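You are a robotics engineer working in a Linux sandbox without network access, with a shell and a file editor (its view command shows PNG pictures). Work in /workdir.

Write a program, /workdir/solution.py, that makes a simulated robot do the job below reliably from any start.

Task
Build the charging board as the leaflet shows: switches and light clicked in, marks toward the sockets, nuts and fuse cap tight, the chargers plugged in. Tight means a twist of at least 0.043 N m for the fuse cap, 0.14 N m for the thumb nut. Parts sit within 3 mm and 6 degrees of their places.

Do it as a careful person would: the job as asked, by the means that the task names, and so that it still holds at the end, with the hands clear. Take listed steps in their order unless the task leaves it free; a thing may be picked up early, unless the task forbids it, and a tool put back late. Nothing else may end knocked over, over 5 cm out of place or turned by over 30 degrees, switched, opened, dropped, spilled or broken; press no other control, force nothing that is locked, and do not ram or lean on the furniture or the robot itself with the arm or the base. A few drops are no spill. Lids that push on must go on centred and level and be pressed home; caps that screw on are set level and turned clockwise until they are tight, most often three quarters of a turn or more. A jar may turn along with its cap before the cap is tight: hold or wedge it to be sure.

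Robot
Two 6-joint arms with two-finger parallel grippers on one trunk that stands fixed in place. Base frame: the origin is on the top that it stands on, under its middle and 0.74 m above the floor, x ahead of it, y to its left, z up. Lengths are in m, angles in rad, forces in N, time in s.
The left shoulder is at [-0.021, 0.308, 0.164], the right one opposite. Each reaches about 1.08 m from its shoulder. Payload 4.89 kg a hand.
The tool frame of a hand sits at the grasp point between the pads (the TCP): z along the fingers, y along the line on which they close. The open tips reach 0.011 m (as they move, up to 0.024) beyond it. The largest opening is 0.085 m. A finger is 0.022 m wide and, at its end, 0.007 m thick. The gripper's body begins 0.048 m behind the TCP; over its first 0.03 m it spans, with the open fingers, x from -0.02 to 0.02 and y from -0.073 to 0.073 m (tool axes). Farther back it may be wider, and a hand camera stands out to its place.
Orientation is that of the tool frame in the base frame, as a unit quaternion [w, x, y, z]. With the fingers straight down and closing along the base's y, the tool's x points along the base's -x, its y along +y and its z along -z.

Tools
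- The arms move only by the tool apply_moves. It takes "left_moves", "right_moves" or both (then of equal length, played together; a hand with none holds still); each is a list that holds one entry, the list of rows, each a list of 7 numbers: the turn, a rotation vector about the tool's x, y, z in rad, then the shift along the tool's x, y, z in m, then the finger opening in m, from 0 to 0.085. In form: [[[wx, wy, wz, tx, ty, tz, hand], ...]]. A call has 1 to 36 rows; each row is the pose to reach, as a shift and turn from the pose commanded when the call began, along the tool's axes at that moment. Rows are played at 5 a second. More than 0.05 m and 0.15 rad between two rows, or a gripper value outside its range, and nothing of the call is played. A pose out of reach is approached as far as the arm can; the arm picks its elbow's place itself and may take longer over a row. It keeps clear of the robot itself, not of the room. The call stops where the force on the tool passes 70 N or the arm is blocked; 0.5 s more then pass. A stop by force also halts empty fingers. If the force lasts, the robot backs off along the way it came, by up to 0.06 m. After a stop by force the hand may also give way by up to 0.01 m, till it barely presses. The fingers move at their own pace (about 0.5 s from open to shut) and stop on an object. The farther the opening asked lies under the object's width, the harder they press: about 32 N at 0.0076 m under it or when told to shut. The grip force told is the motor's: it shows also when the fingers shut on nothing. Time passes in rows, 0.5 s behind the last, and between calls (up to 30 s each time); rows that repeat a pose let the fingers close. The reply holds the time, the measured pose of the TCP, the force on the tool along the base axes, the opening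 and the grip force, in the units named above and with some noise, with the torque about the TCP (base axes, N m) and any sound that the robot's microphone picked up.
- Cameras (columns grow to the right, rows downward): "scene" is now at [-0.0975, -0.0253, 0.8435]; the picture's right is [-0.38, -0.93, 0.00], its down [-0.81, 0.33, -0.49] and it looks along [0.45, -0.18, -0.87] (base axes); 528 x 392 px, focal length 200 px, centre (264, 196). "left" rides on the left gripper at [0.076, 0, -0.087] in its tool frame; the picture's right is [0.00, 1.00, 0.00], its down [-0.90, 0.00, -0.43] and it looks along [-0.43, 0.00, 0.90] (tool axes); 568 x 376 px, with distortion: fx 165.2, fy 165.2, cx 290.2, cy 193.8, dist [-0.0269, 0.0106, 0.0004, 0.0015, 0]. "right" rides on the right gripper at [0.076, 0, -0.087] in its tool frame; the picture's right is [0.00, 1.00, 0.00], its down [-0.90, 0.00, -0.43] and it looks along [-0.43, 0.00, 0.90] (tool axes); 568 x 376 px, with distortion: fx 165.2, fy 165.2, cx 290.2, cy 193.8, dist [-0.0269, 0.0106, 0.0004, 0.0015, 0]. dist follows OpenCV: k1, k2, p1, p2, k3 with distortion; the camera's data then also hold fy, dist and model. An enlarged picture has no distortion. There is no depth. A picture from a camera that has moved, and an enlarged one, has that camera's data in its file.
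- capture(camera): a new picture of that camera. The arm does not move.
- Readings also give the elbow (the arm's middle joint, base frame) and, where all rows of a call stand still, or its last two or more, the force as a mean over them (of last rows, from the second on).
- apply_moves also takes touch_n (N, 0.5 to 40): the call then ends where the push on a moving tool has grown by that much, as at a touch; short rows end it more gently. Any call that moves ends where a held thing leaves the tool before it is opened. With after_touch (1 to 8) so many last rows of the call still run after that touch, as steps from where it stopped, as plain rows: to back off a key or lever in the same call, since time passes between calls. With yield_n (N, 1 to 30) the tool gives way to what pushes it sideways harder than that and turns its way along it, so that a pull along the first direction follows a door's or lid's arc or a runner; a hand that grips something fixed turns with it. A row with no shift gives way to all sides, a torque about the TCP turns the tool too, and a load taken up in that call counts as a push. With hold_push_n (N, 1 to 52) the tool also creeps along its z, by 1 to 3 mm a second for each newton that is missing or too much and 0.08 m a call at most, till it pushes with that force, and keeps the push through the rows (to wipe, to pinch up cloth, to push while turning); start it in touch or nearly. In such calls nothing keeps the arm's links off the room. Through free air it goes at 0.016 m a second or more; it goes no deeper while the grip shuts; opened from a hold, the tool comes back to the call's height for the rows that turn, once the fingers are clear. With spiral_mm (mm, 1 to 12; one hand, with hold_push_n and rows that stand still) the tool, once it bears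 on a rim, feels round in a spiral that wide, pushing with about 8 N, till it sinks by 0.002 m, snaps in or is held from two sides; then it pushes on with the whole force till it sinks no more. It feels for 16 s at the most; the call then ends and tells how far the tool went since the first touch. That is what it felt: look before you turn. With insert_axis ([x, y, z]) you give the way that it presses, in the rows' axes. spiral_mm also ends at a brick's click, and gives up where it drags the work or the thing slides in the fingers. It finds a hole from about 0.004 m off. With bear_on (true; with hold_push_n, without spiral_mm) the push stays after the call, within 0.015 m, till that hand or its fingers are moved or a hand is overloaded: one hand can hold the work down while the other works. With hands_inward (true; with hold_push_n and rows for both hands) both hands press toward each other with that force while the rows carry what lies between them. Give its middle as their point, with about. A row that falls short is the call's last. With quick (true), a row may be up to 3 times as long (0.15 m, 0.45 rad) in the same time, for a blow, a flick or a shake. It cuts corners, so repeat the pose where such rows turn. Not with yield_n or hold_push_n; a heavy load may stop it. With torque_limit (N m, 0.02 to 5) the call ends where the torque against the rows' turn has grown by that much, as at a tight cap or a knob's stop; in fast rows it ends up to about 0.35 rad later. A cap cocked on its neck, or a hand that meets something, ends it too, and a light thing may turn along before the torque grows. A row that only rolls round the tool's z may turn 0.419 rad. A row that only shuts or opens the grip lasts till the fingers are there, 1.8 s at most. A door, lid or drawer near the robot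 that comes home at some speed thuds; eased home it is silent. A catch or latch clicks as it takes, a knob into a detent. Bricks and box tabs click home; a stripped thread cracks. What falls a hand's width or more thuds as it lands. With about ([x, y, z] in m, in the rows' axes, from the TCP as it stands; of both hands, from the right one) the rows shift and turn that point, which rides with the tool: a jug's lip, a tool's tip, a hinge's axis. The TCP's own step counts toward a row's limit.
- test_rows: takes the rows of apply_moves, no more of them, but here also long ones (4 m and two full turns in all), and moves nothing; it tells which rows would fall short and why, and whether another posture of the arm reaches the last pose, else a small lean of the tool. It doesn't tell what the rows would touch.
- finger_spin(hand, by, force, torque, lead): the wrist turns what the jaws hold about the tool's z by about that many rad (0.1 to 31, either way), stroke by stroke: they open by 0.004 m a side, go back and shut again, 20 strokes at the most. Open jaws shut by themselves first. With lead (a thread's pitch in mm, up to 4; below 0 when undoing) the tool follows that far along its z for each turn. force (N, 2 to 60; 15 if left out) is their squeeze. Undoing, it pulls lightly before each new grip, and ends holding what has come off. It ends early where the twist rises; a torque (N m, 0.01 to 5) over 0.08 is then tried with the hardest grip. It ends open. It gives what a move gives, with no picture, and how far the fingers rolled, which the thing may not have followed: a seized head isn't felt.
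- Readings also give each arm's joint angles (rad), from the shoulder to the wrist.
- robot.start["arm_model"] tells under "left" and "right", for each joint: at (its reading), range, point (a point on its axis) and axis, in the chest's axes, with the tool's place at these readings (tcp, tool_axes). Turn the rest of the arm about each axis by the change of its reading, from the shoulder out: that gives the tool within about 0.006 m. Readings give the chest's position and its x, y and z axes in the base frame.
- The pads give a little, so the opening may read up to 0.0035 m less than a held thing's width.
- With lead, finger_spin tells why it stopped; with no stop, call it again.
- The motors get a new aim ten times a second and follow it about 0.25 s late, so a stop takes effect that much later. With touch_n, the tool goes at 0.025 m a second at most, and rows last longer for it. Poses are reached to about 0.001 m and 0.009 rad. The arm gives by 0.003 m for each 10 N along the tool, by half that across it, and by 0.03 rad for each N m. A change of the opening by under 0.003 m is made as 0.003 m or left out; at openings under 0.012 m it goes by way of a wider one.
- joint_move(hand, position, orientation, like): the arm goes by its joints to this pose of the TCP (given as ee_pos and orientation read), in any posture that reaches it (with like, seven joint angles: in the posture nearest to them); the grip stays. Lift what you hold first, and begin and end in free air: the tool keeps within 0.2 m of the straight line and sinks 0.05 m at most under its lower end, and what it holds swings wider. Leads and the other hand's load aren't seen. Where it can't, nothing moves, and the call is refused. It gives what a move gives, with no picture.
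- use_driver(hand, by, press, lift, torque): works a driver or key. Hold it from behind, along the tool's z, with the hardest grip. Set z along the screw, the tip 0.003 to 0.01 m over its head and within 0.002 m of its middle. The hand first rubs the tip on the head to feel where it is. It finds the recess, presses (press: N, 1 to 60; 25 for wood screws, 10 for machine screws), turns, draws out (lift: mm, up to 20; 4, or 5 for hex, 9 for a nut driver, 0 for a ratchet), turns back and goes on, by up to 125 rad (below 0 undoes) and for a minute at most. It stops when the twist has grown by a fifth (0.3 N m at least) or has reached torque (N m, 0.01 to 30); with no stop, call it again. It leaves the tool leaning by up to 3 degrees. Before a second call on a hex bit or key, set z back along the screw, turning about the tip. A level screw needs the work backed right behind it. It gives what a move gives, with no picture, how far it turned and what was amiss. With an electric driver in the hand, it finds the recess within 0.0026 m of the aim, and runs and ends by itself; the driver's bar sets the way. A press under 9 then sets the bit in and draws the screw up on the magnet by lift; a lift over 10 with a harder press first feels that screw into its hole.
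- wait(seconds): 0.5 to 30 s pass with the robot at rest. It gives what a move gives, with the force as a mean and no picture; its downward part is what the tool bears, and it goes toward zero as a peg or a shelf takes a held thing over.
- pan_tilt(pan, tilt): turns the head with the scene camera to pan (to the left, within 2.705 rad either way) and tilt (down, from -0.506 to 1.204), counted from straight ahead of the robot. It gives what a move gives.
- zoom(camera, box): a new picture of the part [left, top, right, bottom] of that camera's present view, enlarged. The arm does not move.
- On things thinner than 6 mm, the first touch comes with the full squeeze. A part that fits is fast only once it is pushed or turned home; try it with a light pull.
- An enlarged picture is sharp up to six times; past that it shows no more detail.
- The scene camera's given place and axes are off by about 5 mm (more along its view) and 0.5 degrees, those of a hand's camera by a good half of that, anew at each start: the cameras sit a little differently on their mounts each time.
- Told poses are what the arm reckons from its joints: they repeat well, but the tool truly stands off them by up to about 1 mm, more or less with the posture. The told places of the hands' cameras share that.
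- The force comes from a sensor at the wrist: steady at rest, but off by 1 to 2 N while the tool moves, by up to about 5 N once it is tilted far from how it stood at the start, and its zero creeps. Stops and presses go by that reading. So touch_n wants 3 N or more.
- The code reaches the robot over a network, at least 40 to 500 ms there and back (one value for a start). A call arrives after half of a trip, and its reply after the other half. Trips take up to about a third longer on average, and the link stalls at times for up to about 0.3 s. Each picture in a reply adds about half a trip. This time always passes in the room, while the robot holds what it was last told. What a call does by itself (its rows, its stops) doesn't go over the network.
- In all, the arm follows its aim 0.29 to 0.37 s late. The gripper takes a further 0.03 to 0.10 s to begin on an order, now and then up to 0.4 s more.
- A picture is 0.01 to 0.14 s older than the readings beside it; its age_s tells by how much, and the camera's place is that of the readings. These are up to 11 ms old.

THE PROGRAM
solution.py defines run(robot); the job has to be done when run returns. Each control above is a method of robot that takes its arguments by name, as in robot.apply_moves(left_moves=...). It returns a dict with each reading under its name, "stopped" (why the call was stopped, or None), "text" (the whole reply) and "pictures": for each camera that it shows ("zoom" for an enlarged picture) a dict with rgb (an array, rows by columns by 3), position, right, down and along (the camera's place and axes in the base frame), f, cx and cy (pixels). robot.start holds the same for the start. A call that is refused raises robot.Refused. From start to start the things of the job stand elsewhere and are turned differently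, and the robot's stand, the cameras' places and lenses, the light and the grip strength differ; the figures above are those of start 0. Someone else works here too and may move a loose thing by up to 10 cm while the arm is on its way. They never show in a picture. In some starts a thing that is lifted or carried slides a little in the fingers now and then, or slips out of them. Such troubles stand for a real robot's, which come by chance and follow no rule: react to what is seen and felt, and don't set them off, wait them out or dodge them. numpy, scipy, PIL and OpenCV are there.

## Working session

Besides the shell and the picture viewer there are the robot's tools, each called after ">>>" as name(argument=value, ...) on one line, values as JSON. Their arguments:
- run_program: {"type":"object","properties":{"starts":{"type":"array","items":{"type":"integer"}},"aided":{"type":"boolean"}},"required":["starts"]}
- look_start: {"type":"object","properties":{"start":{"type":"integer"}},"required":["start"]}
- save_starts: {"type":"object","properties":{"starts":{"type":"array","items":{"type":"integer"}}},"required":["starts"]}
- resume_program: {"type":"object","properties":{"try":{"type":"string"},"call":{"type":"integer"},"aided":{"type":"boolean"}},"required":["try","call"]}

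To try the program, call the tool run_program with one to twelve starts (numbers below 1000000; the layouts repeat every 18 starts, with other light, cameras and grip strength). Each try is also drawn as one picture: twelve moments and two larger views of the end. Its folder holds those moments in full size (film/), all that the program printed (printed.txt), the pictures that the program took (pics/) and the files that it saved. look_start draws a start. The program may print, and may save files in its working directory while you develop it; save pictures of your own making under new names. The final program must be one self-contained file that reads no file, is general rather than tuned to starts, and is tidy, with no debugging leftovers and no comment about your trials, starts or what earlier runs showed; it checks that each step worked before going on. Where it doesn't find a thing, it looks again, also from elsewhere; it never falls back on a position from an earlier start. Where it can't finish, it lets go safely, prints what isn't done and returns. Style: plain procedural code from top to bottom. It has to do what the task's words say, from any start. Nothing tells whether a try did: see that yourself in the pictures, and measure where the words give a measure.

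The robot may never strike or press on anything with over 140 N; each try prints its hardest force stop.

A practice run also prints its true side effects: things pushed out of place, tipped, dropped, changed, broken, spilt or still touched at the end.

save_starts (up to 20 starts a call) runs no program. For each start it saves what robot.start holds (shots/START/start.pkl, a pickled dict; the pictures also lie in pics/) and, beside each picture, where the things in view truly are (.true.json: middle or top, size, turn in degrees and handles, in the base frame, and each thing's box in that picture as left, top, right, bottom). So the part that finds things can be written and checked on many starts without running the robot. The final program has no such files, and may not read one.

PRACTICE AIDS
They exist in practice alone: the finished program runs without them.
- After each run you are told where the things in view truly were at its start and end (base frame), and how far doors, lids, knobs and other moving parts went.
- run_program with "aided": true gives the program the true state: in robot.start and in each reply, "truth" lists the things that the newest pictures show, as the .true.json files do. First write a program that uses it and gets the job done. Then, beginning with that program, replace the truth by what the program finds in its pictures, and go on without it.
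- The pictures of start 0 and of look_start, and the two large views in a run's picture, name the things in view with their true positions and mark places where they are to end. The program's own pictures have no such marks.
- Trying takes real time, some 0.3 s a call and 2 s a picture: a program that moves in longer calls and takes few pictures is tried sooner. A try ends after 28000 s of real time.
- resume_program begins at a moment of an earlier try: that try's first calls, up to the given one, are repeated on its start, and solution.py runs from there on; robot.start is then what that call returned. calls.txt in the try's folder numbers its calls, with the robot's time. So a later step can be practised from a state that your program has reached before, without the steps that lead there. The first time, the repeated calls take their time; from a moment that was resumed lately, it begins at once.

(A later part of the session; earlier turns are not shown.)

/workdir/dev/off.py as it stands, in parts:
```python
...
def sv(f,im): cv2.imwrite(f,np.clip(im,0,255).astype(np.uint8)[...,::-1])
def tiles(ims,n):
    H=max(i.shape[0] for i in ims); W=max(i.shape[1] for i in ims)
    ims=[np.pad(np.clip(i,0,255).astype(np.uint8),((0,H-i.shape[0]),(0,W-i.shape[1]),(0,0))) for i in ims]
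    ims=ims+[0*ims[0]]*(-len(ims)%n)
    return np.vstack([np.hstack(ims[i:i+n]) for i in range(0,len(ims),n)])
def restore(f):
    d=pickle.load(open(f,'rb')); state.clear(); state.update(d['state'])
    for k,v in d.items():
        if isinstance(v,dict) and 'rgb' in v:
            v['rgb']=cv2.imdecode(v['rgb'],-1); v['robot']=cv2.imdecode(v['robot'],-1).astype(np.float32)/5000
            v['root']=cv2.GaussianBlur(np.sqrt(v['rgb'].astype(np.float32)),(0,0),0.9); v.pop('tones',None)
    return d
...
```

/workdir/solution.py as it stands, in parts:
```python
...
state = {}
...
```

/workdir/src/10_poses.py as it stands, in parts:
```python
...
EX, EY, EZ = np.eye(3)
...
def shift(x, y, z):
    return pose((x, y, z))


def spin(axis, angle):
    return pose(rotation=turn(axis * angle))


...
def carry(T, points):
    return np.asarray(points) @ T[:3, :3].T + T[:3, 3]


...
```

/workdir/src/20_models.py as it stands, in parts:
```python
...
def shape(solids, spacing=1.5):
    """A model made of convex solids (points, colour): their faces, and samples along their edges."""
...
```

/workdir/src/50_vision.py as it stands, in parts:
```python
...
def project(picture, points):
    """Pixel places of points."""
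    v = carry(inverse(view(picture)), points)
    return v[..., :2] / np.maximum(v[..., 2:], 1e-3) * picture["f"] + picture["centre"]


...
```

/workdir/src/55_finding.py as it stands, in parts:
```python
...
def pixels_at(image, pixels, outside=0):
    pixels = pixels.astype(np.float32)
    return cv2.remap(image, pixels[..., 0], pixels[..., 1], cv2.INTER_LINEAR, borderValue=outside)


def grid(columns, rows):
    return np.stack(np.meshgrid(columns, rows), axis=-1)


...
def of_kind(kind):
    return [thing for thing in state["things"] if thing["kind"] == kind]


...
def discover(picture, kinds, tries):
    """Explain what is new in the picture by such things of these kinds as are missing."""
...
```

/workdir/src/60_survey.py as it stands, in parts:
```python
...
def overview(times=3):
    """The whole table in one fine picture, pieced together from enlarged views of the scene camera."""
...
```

View /workdir/tmp/a.png

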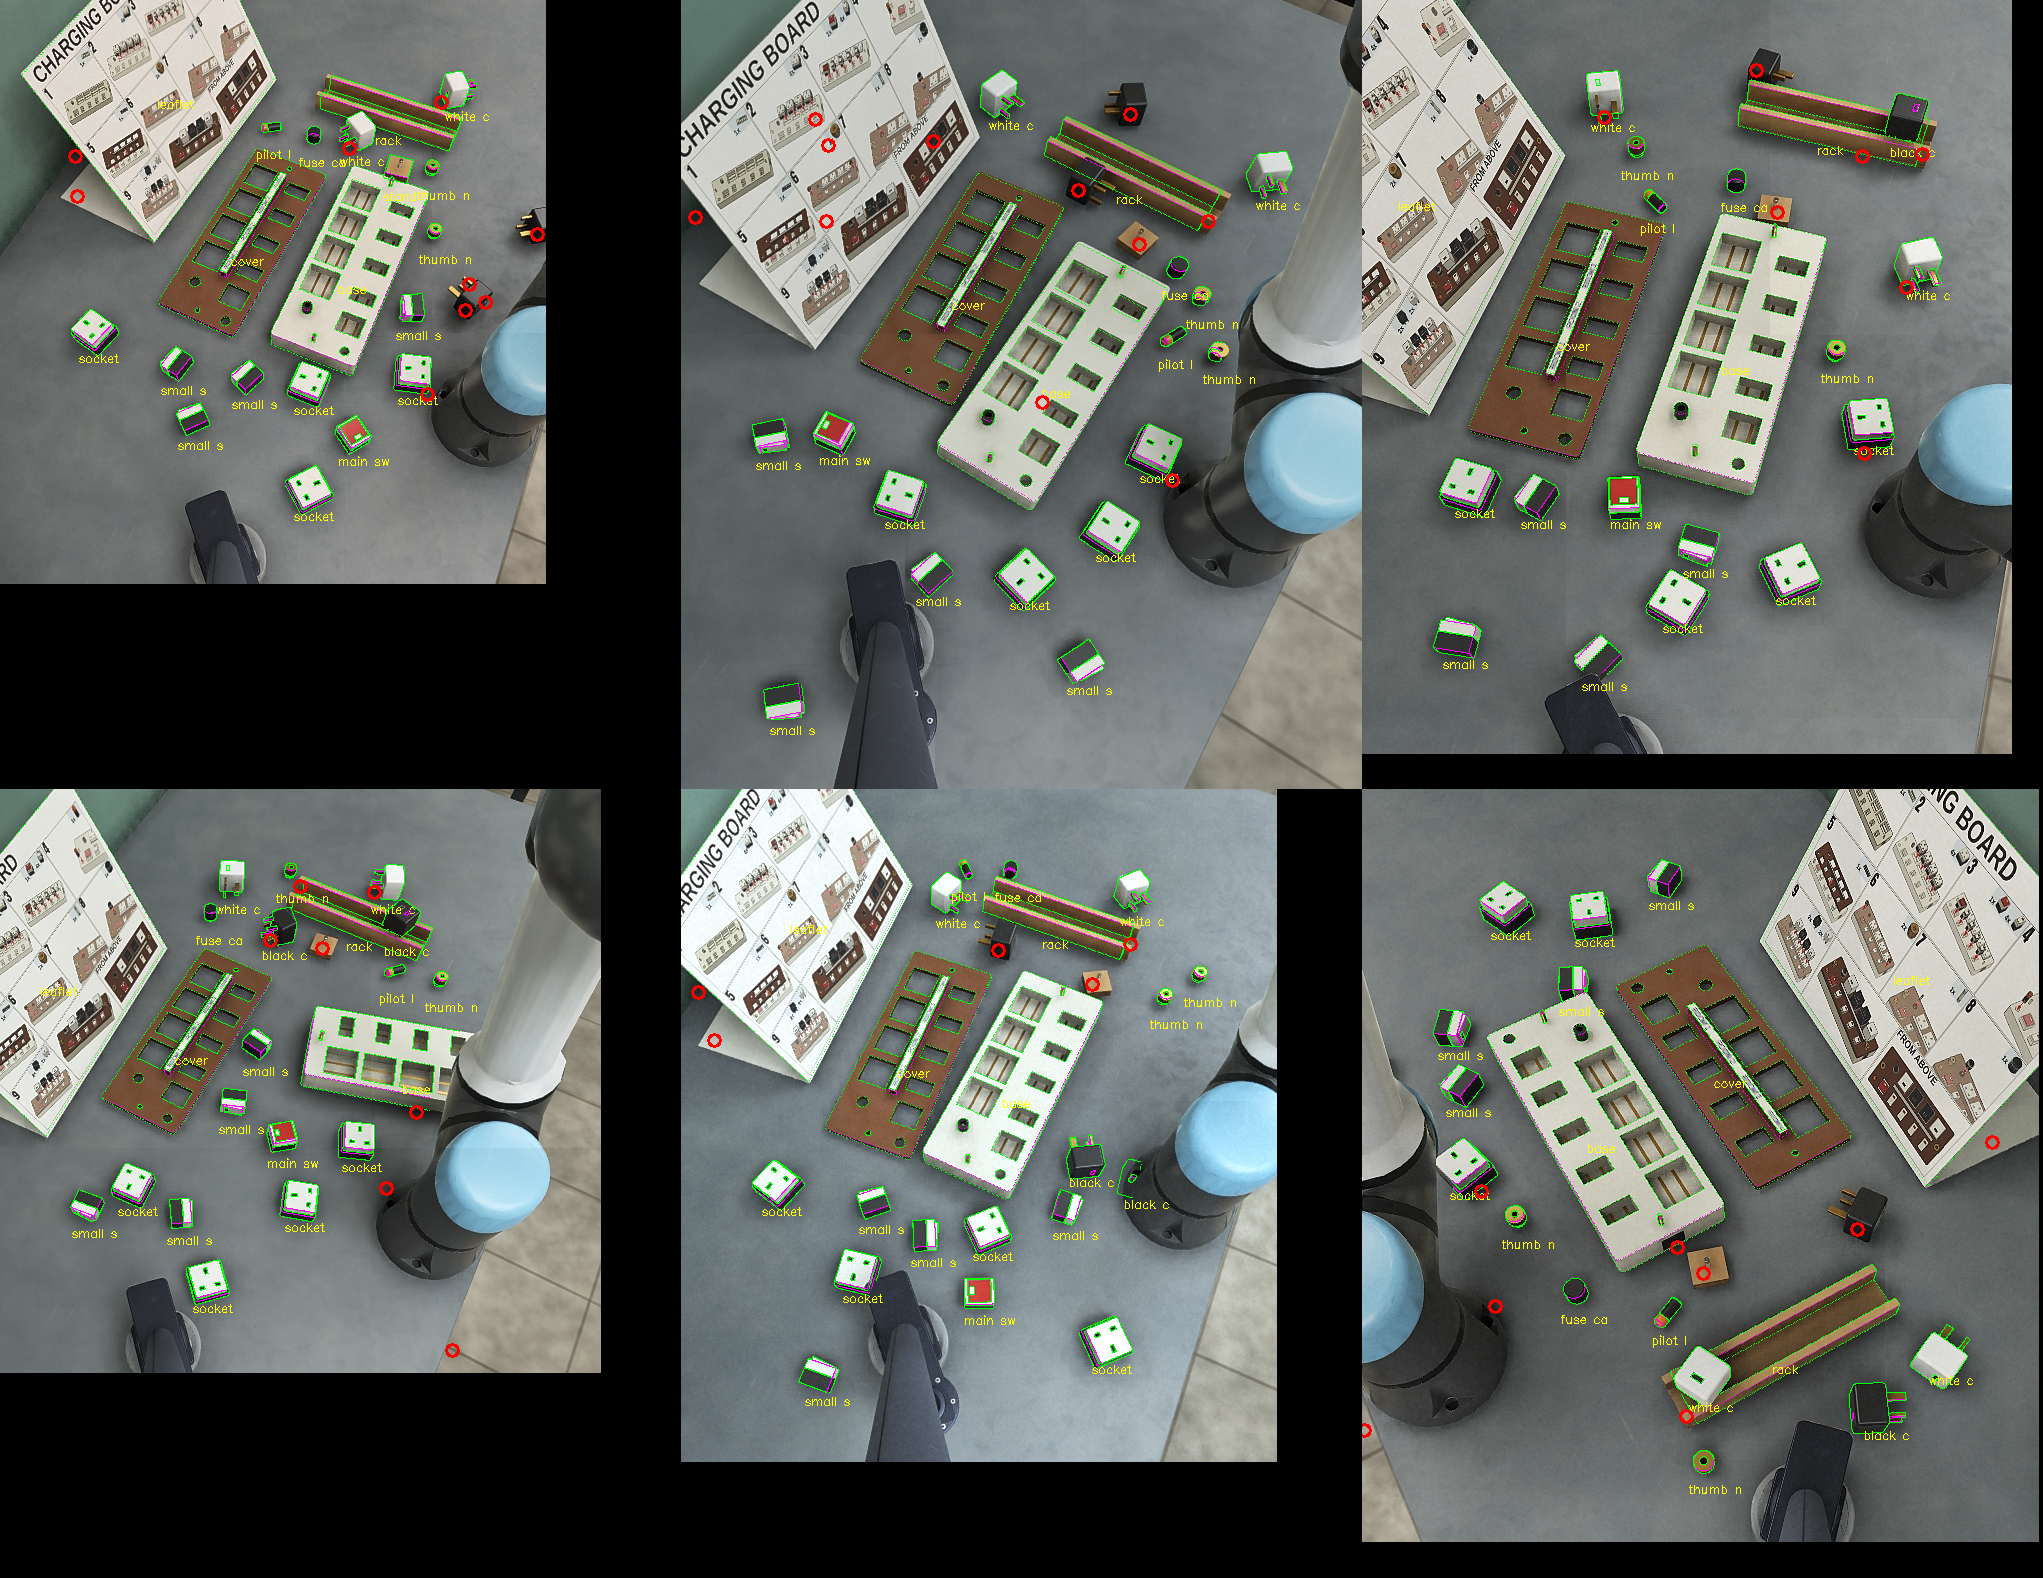

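```bash
cd /workdir; cat > tmp/t6.py <<'E'
exec(open('/workdir/dev/off.py').read())
ims=[]
for f in sorted(glob.glob('/workdir/runs/010_*/overview.pkl')):
    d=restore(f); p=d['picture']
    m,s,a=cv2.minAreaRect(state['table']); state['table']=(shift(*m,0)@spin(EZ,np.radians(a)),np.array(s)/2)
    for k in ('leaflet','cover','base','rack'):
        p.pop('tones',None); discover(p,[k],3)
    t=of_kind('rack')[0]
    g=grid(np.arange(-.16,.16,.0004),np.arange(.05,-.05,-.0004)); P=carry(t['T'],np.dstack([g,np.full(g.shape[:2],.0285)]))
    im=pixels_at(p['rgb'],project(p,P))
    for x in range(-160,161,10): im[:12 if x%50 else 250:2,int((x+160)*2.5)%800]=(0,255,255)
    ims.append(im)
sv('/workdir/tmp/a.png',tiles(ims,2))
E
python tmp/t6.py
```

```text
(no output)
```

View /workdir/tmp/a.png

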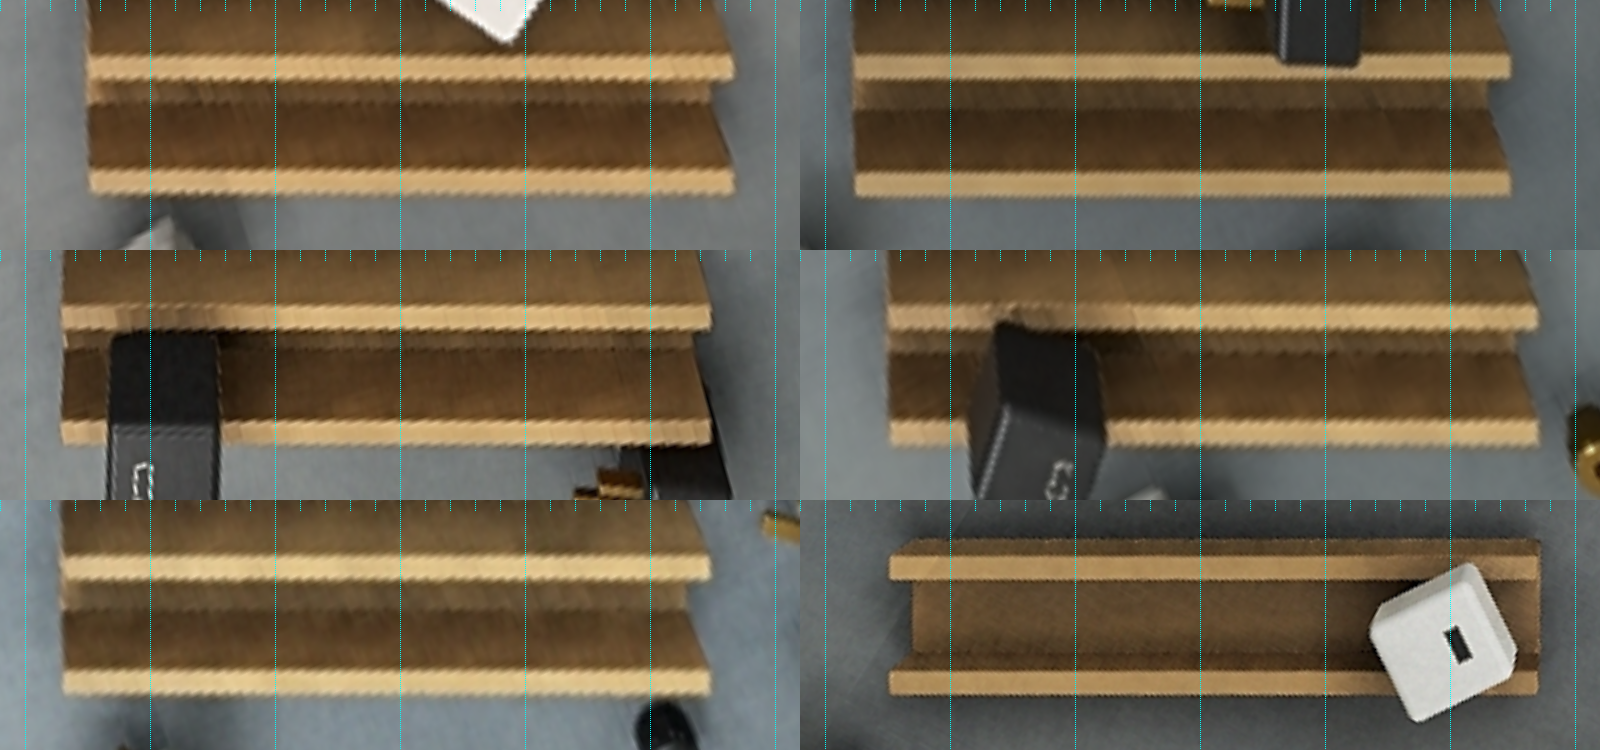

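```bash
cd /workdir; ls; wc -l src/*.py dev/*.py; cat build.sh
```

```text
__pycache__
build.sh
dev
pics
runs
shots
solution.py
src
start0
tmp
   62 src/10_poses.py
  141 src/20_models.py
  191 src/40_arm.py
  211 src/45_motion.py
  225 src/50_vision.py
  212 src/55_finding.py
   90 src/60_survey.py
   33 dev/debug.py
   22 dev/e1.py
    6 dev/e2.py
   20 dev/meas.py
   92 dev/meas2.py
   43 dev/meas3.py
   36 dev/off.py
  198 dev/v0.py
  113 dev/xlib.py
 1695 total
#!/bin/bash
# build.sh            -> final solution.py ; build.sh dev/a.py dev/b.py -> dev build with these appended
cd /workdir; cat src/*.py "$@" > solution.py; python -m py_compile solution.py && wc -l solution.py
```

```bash
cd /workdir; cat src/10_poses.py src/20_models.py src/40_arm.py
```

```text
"""Build the charging board of the leaflet: sockets, switches, light, cover, nuts, fuse, cap and chargers.

Things are found by matching small solid models to the pictures. A part that lies wrongly, or where
no upright grip reaches it, is first set down upright on a free spot (a charger in the wooden rack).
It is then taken from above, lined up with its place in the hand's own picture, and pushed or
screwed home. Poses are 4 x 4 matrices in the base frame.
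"""
import cv2
import numpy as np
from scipy.sparse.csgraph import dijkstra
from scipy.spatial import ConvexHull
from scipy.spatial.transform import Rotation

PI = np.pi
EX, EY, EZ = np.eye(3)
MM = 0.001


# ---------------------------------------------------------------- poses

def turn(vector):
    """Rotation matrix of a rotation vector."""
    return cv2.Rodrigues(np.asarray(vector, float))[0]


def turn_vector(matrix):
    return Rotation.from_matrix(matrix[:3, :3]).as_rotvec()


def pose(place=(0, 0, 0), rotation=None):
    T = np.eye(4)
    T[:3, 3] = place
    if rotation is not None:
        T[:3, :3] = rotation
    return T


def shift(x, y, z):
    return pose((x, y, z))


def spin(axis, angle):
    return pose(rotation=turn(axis * angle))


def inverse(T):
    return pose(-T[:3, :3].T @ T[:3, 3], T[:3, :3].T)


def carry(T, points):
    return np.asarray(points) @ T[:3, :3].T + T[:3, 3]


def nudged(T, change):
    """T shifted by change[:3] and turned about its own origin by change[3:], in the outer axes."""
    return pose(T[:3, 3] + change[:3], turn(change[3:]) @ T[:3, :3])


def apart(A, B):
    """Distance and angle between two poses."""
    cosine = (np.trace(A[:3, :3].T @ B[:3, :3]) - 1) / 2
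    return np.linalg.norm(A[:3, 3] - B[:3, 3]), np.arccos(np.clip(cosine, -1, 1))


# ---------------------------------------------------------------- shapes of the things (mm)

GREY, WHITE, BLACK, SHADE, WINDOW, BRASS, DULL, RED, ORANGE, BROWN, WOOD, GROOVE, STEEL = range(13)
PALETTE = np.array([(85, 90, 93), (184, 185, 182), (29, 29, 30), (93, 92, 83), (57, 59, 62), (127, 97, 47), (51, 39, 17),
                    (147, 42, 37), (161, 89, 32), (90, 59, 42), (137, 108, 71), (74, 57, 38), (127, 127, 121)], np.float32)
DARKEST = np.array([-0.08, 0.5, -2.5, -0.5, -0.7, -0.7, -1.5, -0.6, -0.4, -0.6, -0.6, -0.75, -0.2], np.float32)
LIGHTEST = np.array([0.06, 0.95, -0.62, 0.35, 0.0, 0.45, -0.3, -0.1, 0.15, -0.1, 0.35, -0.25, 0.9], np.float32)
FILM = 0.02
RACK_TOP = 0.0285
COLUMNS = (-60, 0, 60, 120)
STUDS = ((-159, 4), (159, -4))
HOLDER = (-115, 33)


def block(x, y, width, depth, z0, z1, corner=0.0, edge=0.0):
    """Corner points of a box, with its upright edges (corner) or all its edges (edge) rounded."""
    radius = max(corner, edge)
    arc = np.linspace(0, PI / 2, 5 if radius > 1.5 else 3 if radius else 1)
    points = []
    for lean in arc if edge else [0.0]:
        r = radius - edge * (1 - np.cos(lean))
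        inset = edge * (1 - np.sin(lean))
        for sx, sy, z in ((sx, sy, z) for sx in (-1, 1) for sy in (-1, 1) for z in (z0 + inset, z1 - inset)):
            points += [(x + sx * (width / 2 - radius + r * np.cos(a)), y + sy * (depth / 2 - radius + r * np.sin(a)), z)
                       for a in arc]
    return np.array(points) * MM


def drum(x, y, *rings):
    """Points of an upright body of revolution; each ring is (diameter, height)."""
    angles = np.arange(24) * PI / 12
    return np.array([(x + d / 2 * np.cos(a), y + d / 2 * np.sin(a), z) for d, z in rings for a in angles]) * MM


def patch(x, y, width, depth, z):
    return block(x, y, width, depth, z, z + FILM)


def spot(x, y, diameter, z):
    return drum(x, y, (diameter, z), (diameter, z + FILM))


def slanted(points):
    """Tips what lies above a switch's frame to the slope of its rocker."""
    return points - np.outer((points[:, 2] > 31 * MM) * points[:, 1] * 0.097, EZ)


def shape(solids, spacing=1.5):
    """A model made of convex solids (points, colour): their faces, and samples along their edges."""
    model = {"planes": [], "colours": [], "points": [], "bounds": [], "boxes": []}
    samples = []
    for points, colour in solids:
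        hull = ConvexHull(points)
        normals = hull.equations[:, :3]
        middle, half = (points.max(0) + points.min(0)) / 2, np.ptp(points, axis=0) / 2
        model["planes"].append(hull.equations[np.unique(hull.equations.round(5), axis=0, return_index=True)[1]])
        model["colours"].append(colour)
        model["points"].append(points[hull.vertices])
        model["bounds"].append((middle, np.linalg.norm(points - middle, axis=1).max()))
        if half.min() > 0.8 * MM:
            circular = np.linalg.norm((points - middle)[:, :2], axis=1).max() < 1.01 * half[:2].min()
            model["boxes"].append((pose(middle), half, half[0] if circular else 0.0))
        for i, neighbours in enumerate(hull.neighbors):
            for k, j in enumerate(neighbours):
                bend = normals[i] @ normals[j]
                if j < i or bend > 0.9999:
                    continue
                a, b = points[np.delete(hull.simplices[i], k)]
                length = np.linalg.norm(b - a)
                count = int(length / (spacing * MM) + 0.7)
                samples += [(*(a + (b - a) * (n + 0.5) / count), *((b - a) / length), *normals[i], *normals[j], bend < 0.75)
                            for n in range(count)]
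    model["edges"] = np.array(samples)
    model["hull"] = np.vstack(model["points"])[ConvexHull(np.vstack(model["points"])).vertices]
    model["middle"] = (model["hull"].max(0) + model["hull"].min(0)) / 2
    model["radius"] = np.linalg.norm(model["hull"] - model["middle"], axis=1).max()
    return model


def openings(socket, extra, z, colour):
    """The pockets of the base, or the windows of the cover."""
    holes = [patch(x, 33, socket, socket, z) for x in COLUMNS]
    holes += [patch(x, -37, 22 + extra, 38 + extra, z) for x in COLUMNS]
    holes += [patch(-112, -37, 34 + extra, 38 + extra, z), spot(-157, -45, 13.9 + extra, z)]
    return [(hole, colour) for hole in holes]


def switch_shape(width, rocker, mark):
    return shape([(block(0, 0, width, 38, 0, 18, edge=0.8), BLACK), (block(0, 0, width, 38, 18, 30, edge=0.8), WHITE),
                  (slanted(block(0, 0, width - 4.3, 29.8, 29, 32.6)), rocker),
                  (slanted(block(0, 9.7, 10.1, 5.6, 32.6, 32.7)), mark)], 1.0)


def charger_shape(colour):
    pins = [block(0, 11.1, 3.8, 7.8, -22.2, 0), block(11.1, -11.1, 6, 3.8, -17.4, 0), block(-11.1, -11.1, 6, 3.8, -17.4, 0)]
    return shape([(block(0, 0, 42, 44, 0, 34, edge=4), colour), (patch(0, -7.5, 12, 5, 34), BLACK)]
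                 + [(pin, BRASS) for pin in pins], 1.0)


def leaflet_shape():
    lean = spin(EX, np.arctan2(262, 147))
    model = shape([(carry(lean, block(0, 150, 424, 300, -1, 0)), WHITE)], 5.0)
    model["boxes"] = [(lean @ shift(0, 0.15, -0.01), np.array([0.217, 0.157, 0.015]), 0.0),
                      (shift(0, 0.17, 0.13), np.array([0.217, 0.035, 0.13]), 0.0)]
    return model


MODELS = {
    "base": shape([(block(0, 0, 350, 136, 0, 34, corner=6), WHITE), (drum(*HOLDER, (15.9, 34), (15.9, 47)), BLACK)]
                  + [(drum(x, y, (5.9, 34), (5.9, 51), (4, 52)), BRASS) for x, y in STUDS]
                  + openings(50.8, 0.8, 34, SHADE), 2.0),
    "cover": shape([(block(0, 0, 350, 136, 0, 6, corner=6), BROWN), (block(23.4, -4.7, 219, 11, 6, 21), BROWN),
                    (patch(23.4, -4.7, 218.7, 10.3, 21), WHITE), (spot(*HOLDER, 17.7, 6), WINDOW)]
                   + [(spot(x, y, 7.6, 6), BLACK) for x, y in STUDS] + openings(45.7, 1.8, 6, WINDOW), 2.0),
    "leaflet": leaflet_shape(),
    "rack": shape([(block(0, y, 248, 10, 0, 28.5, edge=0.8), WOOD) for y in (-23, 23)]
                  + [(block(0, 0, 248, 36, 0, 4), GROOVE)], 2.0),
    "stand": shape([(block(0, 0, 40, 40, 0, 12.5, corner=1.2), WOOD)], 1.0),
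    "socket": shape([(block(0, 0, 50, 50, 0, 18, corner=3), BLACK), (block(0, 0, 44.1, 44.1, 18, 30, corner=2.5), WHITE),
                     (patch(0, 11.1, 4.7, 8.7, 30), BLACK), (patch(11.1, -11.1, 7, 4.7, 30), BLACK),
                     (patch(-11.1, -11.1, 7, 4.7, 30), BLACK)], 1.0),
    "main switch": switch_shape(34, RED, WHITE),
    "small switch": switch_shape(22, WHITE, RED),
    "pilot light": shape([(drum(0, 0, (11.7, 0), (13.6, 1), (13.6, 23.8)), BLACK),
                          (drum(0, 0, (13.8, 23.8), (13.8, 31.8), (7.7, 34.9)), ORANGE)], 1.0),
    "thumb nut": shape([(drum(0, 0, (17, 0), (17, 5.8)), DULL), (drum(0, 0, (21.6, 5.8), (21.6, 16.3), (20.6, 17)), BRASS),
                        (spot(0, 0, 8, 17), DULL)], 1.0),
    "fuse": shape([(drum(0, 0, (5.5, 0), (5.5, 25)), STEEL)], 0.7),
    "fuse cap": shape([(drum(0, 0, (23.6, 0), (23.6, 17), (20, 19)), BLACK)], 1.0),
    "white charger": charger_shape(WHITE),
    "black charger": charger_shape(BLACK),
}
COUNTS = {"base": 1, "cover": 1, "leaflet": 1, "rack": 1, "stand": 1, "socket": 4, "main switch": 1, "small switch": 4,
          "pilot light": 1, "thumb nut": 2, "fuse": 1, "fuse cap": 1, "white charger": 2, "black charger": 2}
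LARGE = ("base", "cover", "leaflet", "rack")
ROUND = ("pilot light", "thumb nut", "fuse", "fuse cap")
CHARGERS = ("white charger", "black charger")

state = {}


# ---------------------------------------------------------------- the arms and what they must keep clear of
# A posture is (heading, reach, height, pitch, bend, roll): the first joint, the TCP's place in the arm's plane,
# the wrist's pitch in that plane, and the last two joints. The left arm is the mirror image of the right one.

HANDS = ("left", "right")
MIRROR = {"left": np.array([1.0, -1, 1]), "right": np.ones(3)}
FOOT = np.array([0.06, -0.42, 0.0])
SHOULDER = FOOT + 0.164 * EZ
UPPER, FORE, OFFSET, WRIST, TOOL = 0.425, 0.392, 0.134, 0.1, 0.2421
WIDEST = 0.085
PACE = np.array([2.4, 4.5, 4.5, 1.4, 1.4, 1.4])
MAST = [(shift(0, 0, 0.02), np.array([0.051, 0.051, 0.02]), 0.051),
        (shift(0, 0, 0.06), np.array([0.045, 0.035, 0.03]), 0.02),
        (shift(-0.028, 0, 0.097), np.array([0.096, 0.026, 0.011]), 0.0),
        (shift(-0.087, 0, 0.45) @ spin(EY, -0.204), np.array([0.02, 0.02, 0.36]), 0.02),
        (shift(-0.14, 0, 0.85), np.array([0.1, 0.1, 0.08]), 0.1)]


def other(hand):
    return HANDS[hand == "left"]


def tip_reach(opening):
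    """How far the finger tips stand beyond the TCP."""
    return np.sqrt(0.0575 ** 2 - (opening / 2 - 0.0055) ** 2) - 0.033


def postures(hand, tools):
    """The postures that give these tool poses."""
    tools = np.reshape(tools, (-1, 4, 4))
    place, x, z = (tools[:, :3, k] * MIRROR[hand] for k in (3, 0, 2))
    wrist = place - TOOL * z - FOOT
    spread = np.maximum(np.hypot(wrist[:, 0], wrist[:, 1]), OFFSET)
    heading = (np.arctan2(wrist[:, 1], wrist[:, 0]) - np.arcsin(OFFSET / spread) + PI) % (2 * PI) - PI
    out = np.stack([np.cos(heading), np.sin(heading), 0 * heading], axis=1)
    pitch = np.arctan2(-np.sum(z * out, axis=1), -z[:, 2])
    bend = np.arccos(np.clip(np.sum(z * np.cross(EZ, out), axis=1), -1, 1))
    zero = np.outer(np.sin(pitch), EZ) - np.cos(pitch)[:, None] * out
    roll = np.arctan2(np.sum(x * np.cross(z, zero), axis=1), np.sum(x * zero, axis=1))
    return np.stack([heading, np.sum((place - FOOT) * out, axis=1), place[:, 2], pitch, bend, roll], axis=1)


def arm(hand, postures_):
    """For each posture: the tool's pose, the links as capsules (start, end, radius), and whether the joints allow it."""
    heading, reach, height, pitch, bend, roll = np.reshape(postures_, (-1, 6)).T[:, :, None]
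    out = np.cos(heading) * EX + np.sin(heading) * EY
    side = np.cross(EZ, out)
    ahead = np.cos(pitch) * out - np.sin(pitch) * EZ
    z = np.cos(bend) * side - np.sin(bend) * (np.sin(pitch) * out + np.cos(pitch) * EZ)
    x = -np.cos(roll) * ahead - np.sin(roll) * np.cross(z, ahead)
    place = FOOT + reach * out + (OFFSET + TOOL * np.cos(bend)) * side + height * EZ
    wrist = place - TOOL * z
    knee = wrist - WRIST * ahead - OFFSET * side
    far, high = np.sum((knee - SHOULDER) * out, axis=1, keepdims=True), (knee - SHOULDER)[:, 2:]
    fold = np.arccos(np.clip((far ** 2 + high ** 2 - UPPER ** 2 - FORE ** 2) / (2 * UPPER * FORE), -1, 1))
    lift = np.arctan2(far, high) - np.arctan2(FORE * np.sin(fold), UPPER + FORE * np.cos(fold))
    elbow = SHOULDER + UPPER * (np.sin(lift) * out + np.cos(lift) * EZ)
    joints = np.hstack([heading, lift, fold, lift + fold - pitch, bend, roll, far + WRIST * np.cos(pitch)])
    allowed = np.all((joints > (-2.92, -1.6, 0.25, -1.1, 0.35, -3.02, 0.07)) & (joints < (2.92, 1.9, 2.82, 4.7, 2.8, 3.02, 2)), axis=1)
    links = [(FOOT + 0 * out, SHOULDER + 0.02 * EZ + 0 * out, 0.064),
             (SHOULDER + 0.04 * side, SHOULDER + 0.158 * side, 0.062),
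             (SHOULDER + 0.138 * side, elbow + 0.138 * side, 0.052),
             (elbow + 0.02 * side, elbow + 0.15 * side, 0.062),
             (elbow + 0.007 * side, knee + 0.007 * side, 0.042),
             (knee - 0.013 * side, knee + 0.127 * side, 0.042),
             (wrist - 0.11 * ahead, wrist + 0.01 * ahead, 0.042),
             (wrist - 0.02 * z, wrist + 0.1 * z, 0.042)]
    mirror = MIRROR[hand]
    x, z = x * mirror, z * mirror
    tools = np.tile(np.eye(4), (len(x), 1, 1))
    tools[:, :3] = np.stack([x, np.cross(z, x), z, place * mirror], axis=2)
    return tools, [(a * mirror, b * mirror, radius) for a, b, radius in links], allowed


def hand_balls(opening):
    """The gripper as balls (x, y, z, radius) in the tool frame."""
    tip, y = tip_reach(opening), opening / 2
    lever = np.array([0.057 + 0.1 * opening, -0.062 - 0.29 * opening])
    knuckle = np.array([y + 0.025, tip - 0.048])
    finger = [(x, y + 0.0035, tip - z, 0.0035) for x in (-0.0075, -0.0025, 0.0025, 0.0075) for z in (0.0035, 0.009, 0.016, 0.024, 0.032)]
    finger += [(x, y + d, tip, 0.0) for x in (-0.011, 0.011) for d in (0, 0.007)]
    finger += [(x, y + 0.009, tip - z, 0.004) for x in (-0.004, 0.004) for z in (0.01, 0.018, 0.027)]
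    finger += [(x, y + 0.01, tip - 0.044, 0.009) for x in (-0.009, 0.009)]
    finger += [(x, 0.5 * y + 0.011, 0.5 * tip - 0.061, 0.009) for x in (-0.012, 0.012)]
    finger += [(x, *(knuckle + (lever - knuckle) * k), 0.0085) for x in (-0.007, 0.007) for k in (0, 0.33, 0.67, 1)]
    finger += [(0, 0.012, -0.067, 0.02), (0, 0.024, -0.085, 0.021)]
    body = [(0, 0, -0.122, 0.041), (0.026, 0, -0.108, 0.013), (0.082, 0, -0.098, 0.021), (0.055, 0, -0.112, 0.012),
            (-0.041, 0, -0.095, 0.022), (-0.041, 0, -0.112, 0.022)]
    return np.vstack([finger, np.array(finger) * (1, -1, 1, 1), body])


def load_balls(kind, grip):
    """A held thing as balls in the tool frame; grip is its pose in that frame."""
    balls = []
    for frame, half, _ in MODELS[kind]["boxes"]:
        radius = min(half.min(), 0.004)
        step = 0.02 if kind in LARGE else 0.014
        axes = [np.linspace(radius - h, h - radius, int(2 * (h - radius) / step) + 2) for h in half]
        points = np.unique(np.stack(np.meshgrid(*axes), axis=-1).reshape(-1, 3), axis=0)
        balls += [(*point, radius) for point in carry(grip @ frame, points)]
    return np.array(balls)


def obstacles(without=()):
    """Boxes (frame, half size, corner radius) round the things on the table, but for those named."""
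    return [(thing["T"] @ frame, half, corner) for thing in state["things"]
            if not any(thing is skipped for skipped in without) for frame, half, corner in MODELS[thing["kind"]]["boxes"]]


def box_gaps(balls, boxes, within=0.04):
    """For each set of balls (set, ball, 4), its least gap to the boxes, up to within."""
    gaps = np.full(len(balls), within)
    if not len(boxes) or not len(balls):
        return gaps
    frames, halves = np.array([box[0] for box in boxes]), np.array([box[1] for box in boxes])
    extents = np.einsum("nij,nj->ni", np.abs(frames[:, :3, :3]), halves) + within
    lows, highs = frames[:, :3, 3] - extents, frames[:, :3, 3] + extents
    low, high = balls[..., :3] - balls[..., 3:], balls[..., :3] + balls[..., 3:]
    near = np.all((low.min(1)[:, None] < highs) & (high.max(1)[:, None] > lows), axis=2)
    for k in np.flatnonzero(near.any(0)):
        sets = np.flatnonzero(near[:, k])
        i, j = np.nonzero(low[sets, :, 2] < highs[k, 2])
        chosen, corner = balls[sets[i], j], boxes[k][2]
        q = np.abs((chosen[:, :3] - frames[k, :3, 3]) @ frames[k, :3, :3]) - halves[k] + (corner, corner, 0)
        flat = np.hypot(np.maximum(q[:, 0], 0), np.maximum(q[:, 1], 0)) + np.minimum(q[:, :2].max(1), 0) - corner
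        gap = np.hypot(np.maximum(flat, 0), np.maximum(q[:, 2], 0)) + np.minimum(np.maximum(flat, q[:, 2]), 0)
        np.minimum.at(gaps, sets[i], gap - chosen[:, 3])
    return gaps


def capsule_gaps(balls, capsules):
    """For each set of balls, its least gap to the capsules (one for all sets, or one for each)."""
    gaps = np.full(max([len(balls)] + [len(a) for a, _, _ in capsules]), np.inf)
    for a, b, radius in capsules:
        axis, offset = (b - a)[:, None], balls[..., :3] - a[:, None]
        along = np.clip(np.sum(offset * axis, axis=2) / np.sum(axis * axis, axis=2), 0, 1)
        gaps = np.minimum(gaps, (np.linalg.norm(offset - along[..., None] * axis, axis=2) - balls[..., 3]).min(1) - radius)
    return gaps


def placed(tools, balls):
    """Balls of the tool frame, for each tool pose."""
    points = np.einsum("nij,kj->nki", tools[:, :3, :3], balls[:, :3]) + tools[:, None, :3, 3]
    return np.concatenate([points, np.broadcast_to(balls[None, :, 3:], (*points.shape[:2], 1))], axis=2)


def link_balls(links):
    balls = []
    for a, b, radius in links:
        for k in np.linspace(0, 1, int(np.linalg.norm(b[0] - a[0]) / (0.7 * radius)) + 2):
            balls.append(np.hstack([a + (b - a) * k, np.full((len(a), 1), radius)]))
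    return np.stack(balls, axis=1)


def whole_arm(hand, postures_):
    """An arm with its empty hand, as capsules."""
    tools, links, _ = arm(hand, postures_)
    ends = [((0, 0, -0.1), (0, 0, -0.03), 0.045), ((0, -0.05, -0.06), (0, 0.05, -0.06), 0.045),
            ((0, -0.04, -0.005), (0, 0.04, -0.005), 0.03), ((-0.04, 0, -0.1), (0.08, 0, -0.1), 0.028)]
    return links + [(tools[:, :3] @ (*a, 1), tools[:, :3] @ (*b, 1), radius) for a, b, radius in ends]


def slack(hand, postures_, gripper, boxes, beside, margin, load=None, rest_margin=0.0):
    """By how much each posture keeps more than the needed room; below zero it is not to be taken.

    The gripper's balls keep margin from the table and the boxes, and those of a load keep rest_margin.
    Everything keeps a fixed room from the wall, the mast, its own arm and the capsules beside.
    """
    postures_ = np.reshape(postures_, (-1, 6))
    result = np.full(len(postures_), -1.0)
    allowed = np.flatnonzero(arm(hand, postures_)[2])
    for first in range(0, len(allowed), 300):
        chosen = allowed[first:first + 300]
        tools, links, _ = arm(hand, postures_[chosen])
        fingers, upper, lower = placed(tools, gripper), link_balls(links[1:4]), link_balls(links[4:])
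        limbs = np.concatenate([upper, lower], axis=1)
        gaps = [box_gaps(fingers, boxes) - margin, (fingers[..., 2] - fingers[..., 3]).min(1) - margin,
                box_gaps(limbs, boxes) - max(margin, 0.012), (limbs[..., 2] - limbs[..., 3]).min(1) - 0.012]
        if load is not None:
            carried = placed(tools, load)
            gaps += [box_gaps(carried, boxes) - rest_margin, (carried[..., 2] - carried[..., 3]).min(1) - rest_margin]
            fingers = np.concatenate([fingers, carried], axis=1)
        everything = np.concatenate([fingers, limbs], axis=1)
        outer = np.concatenate([fingers, link_balls(links[6:])], axis=1)
        gaps += [box_gaps(everything, state["room"]) - 0.02, box_gaps(everything, MAST) - 0.005,
                 capsule_gaps(everything, beside) - 0.012, capsule_gaps(lower, links[:2]) - 0.012,
                 capsule_gaps(outer, links[:3]) - 0.012, capsule_gaps(fingers, links[4:6]) - 0.004]
        result[chosen] = np.min(gaps, axis=0)
    return result
```

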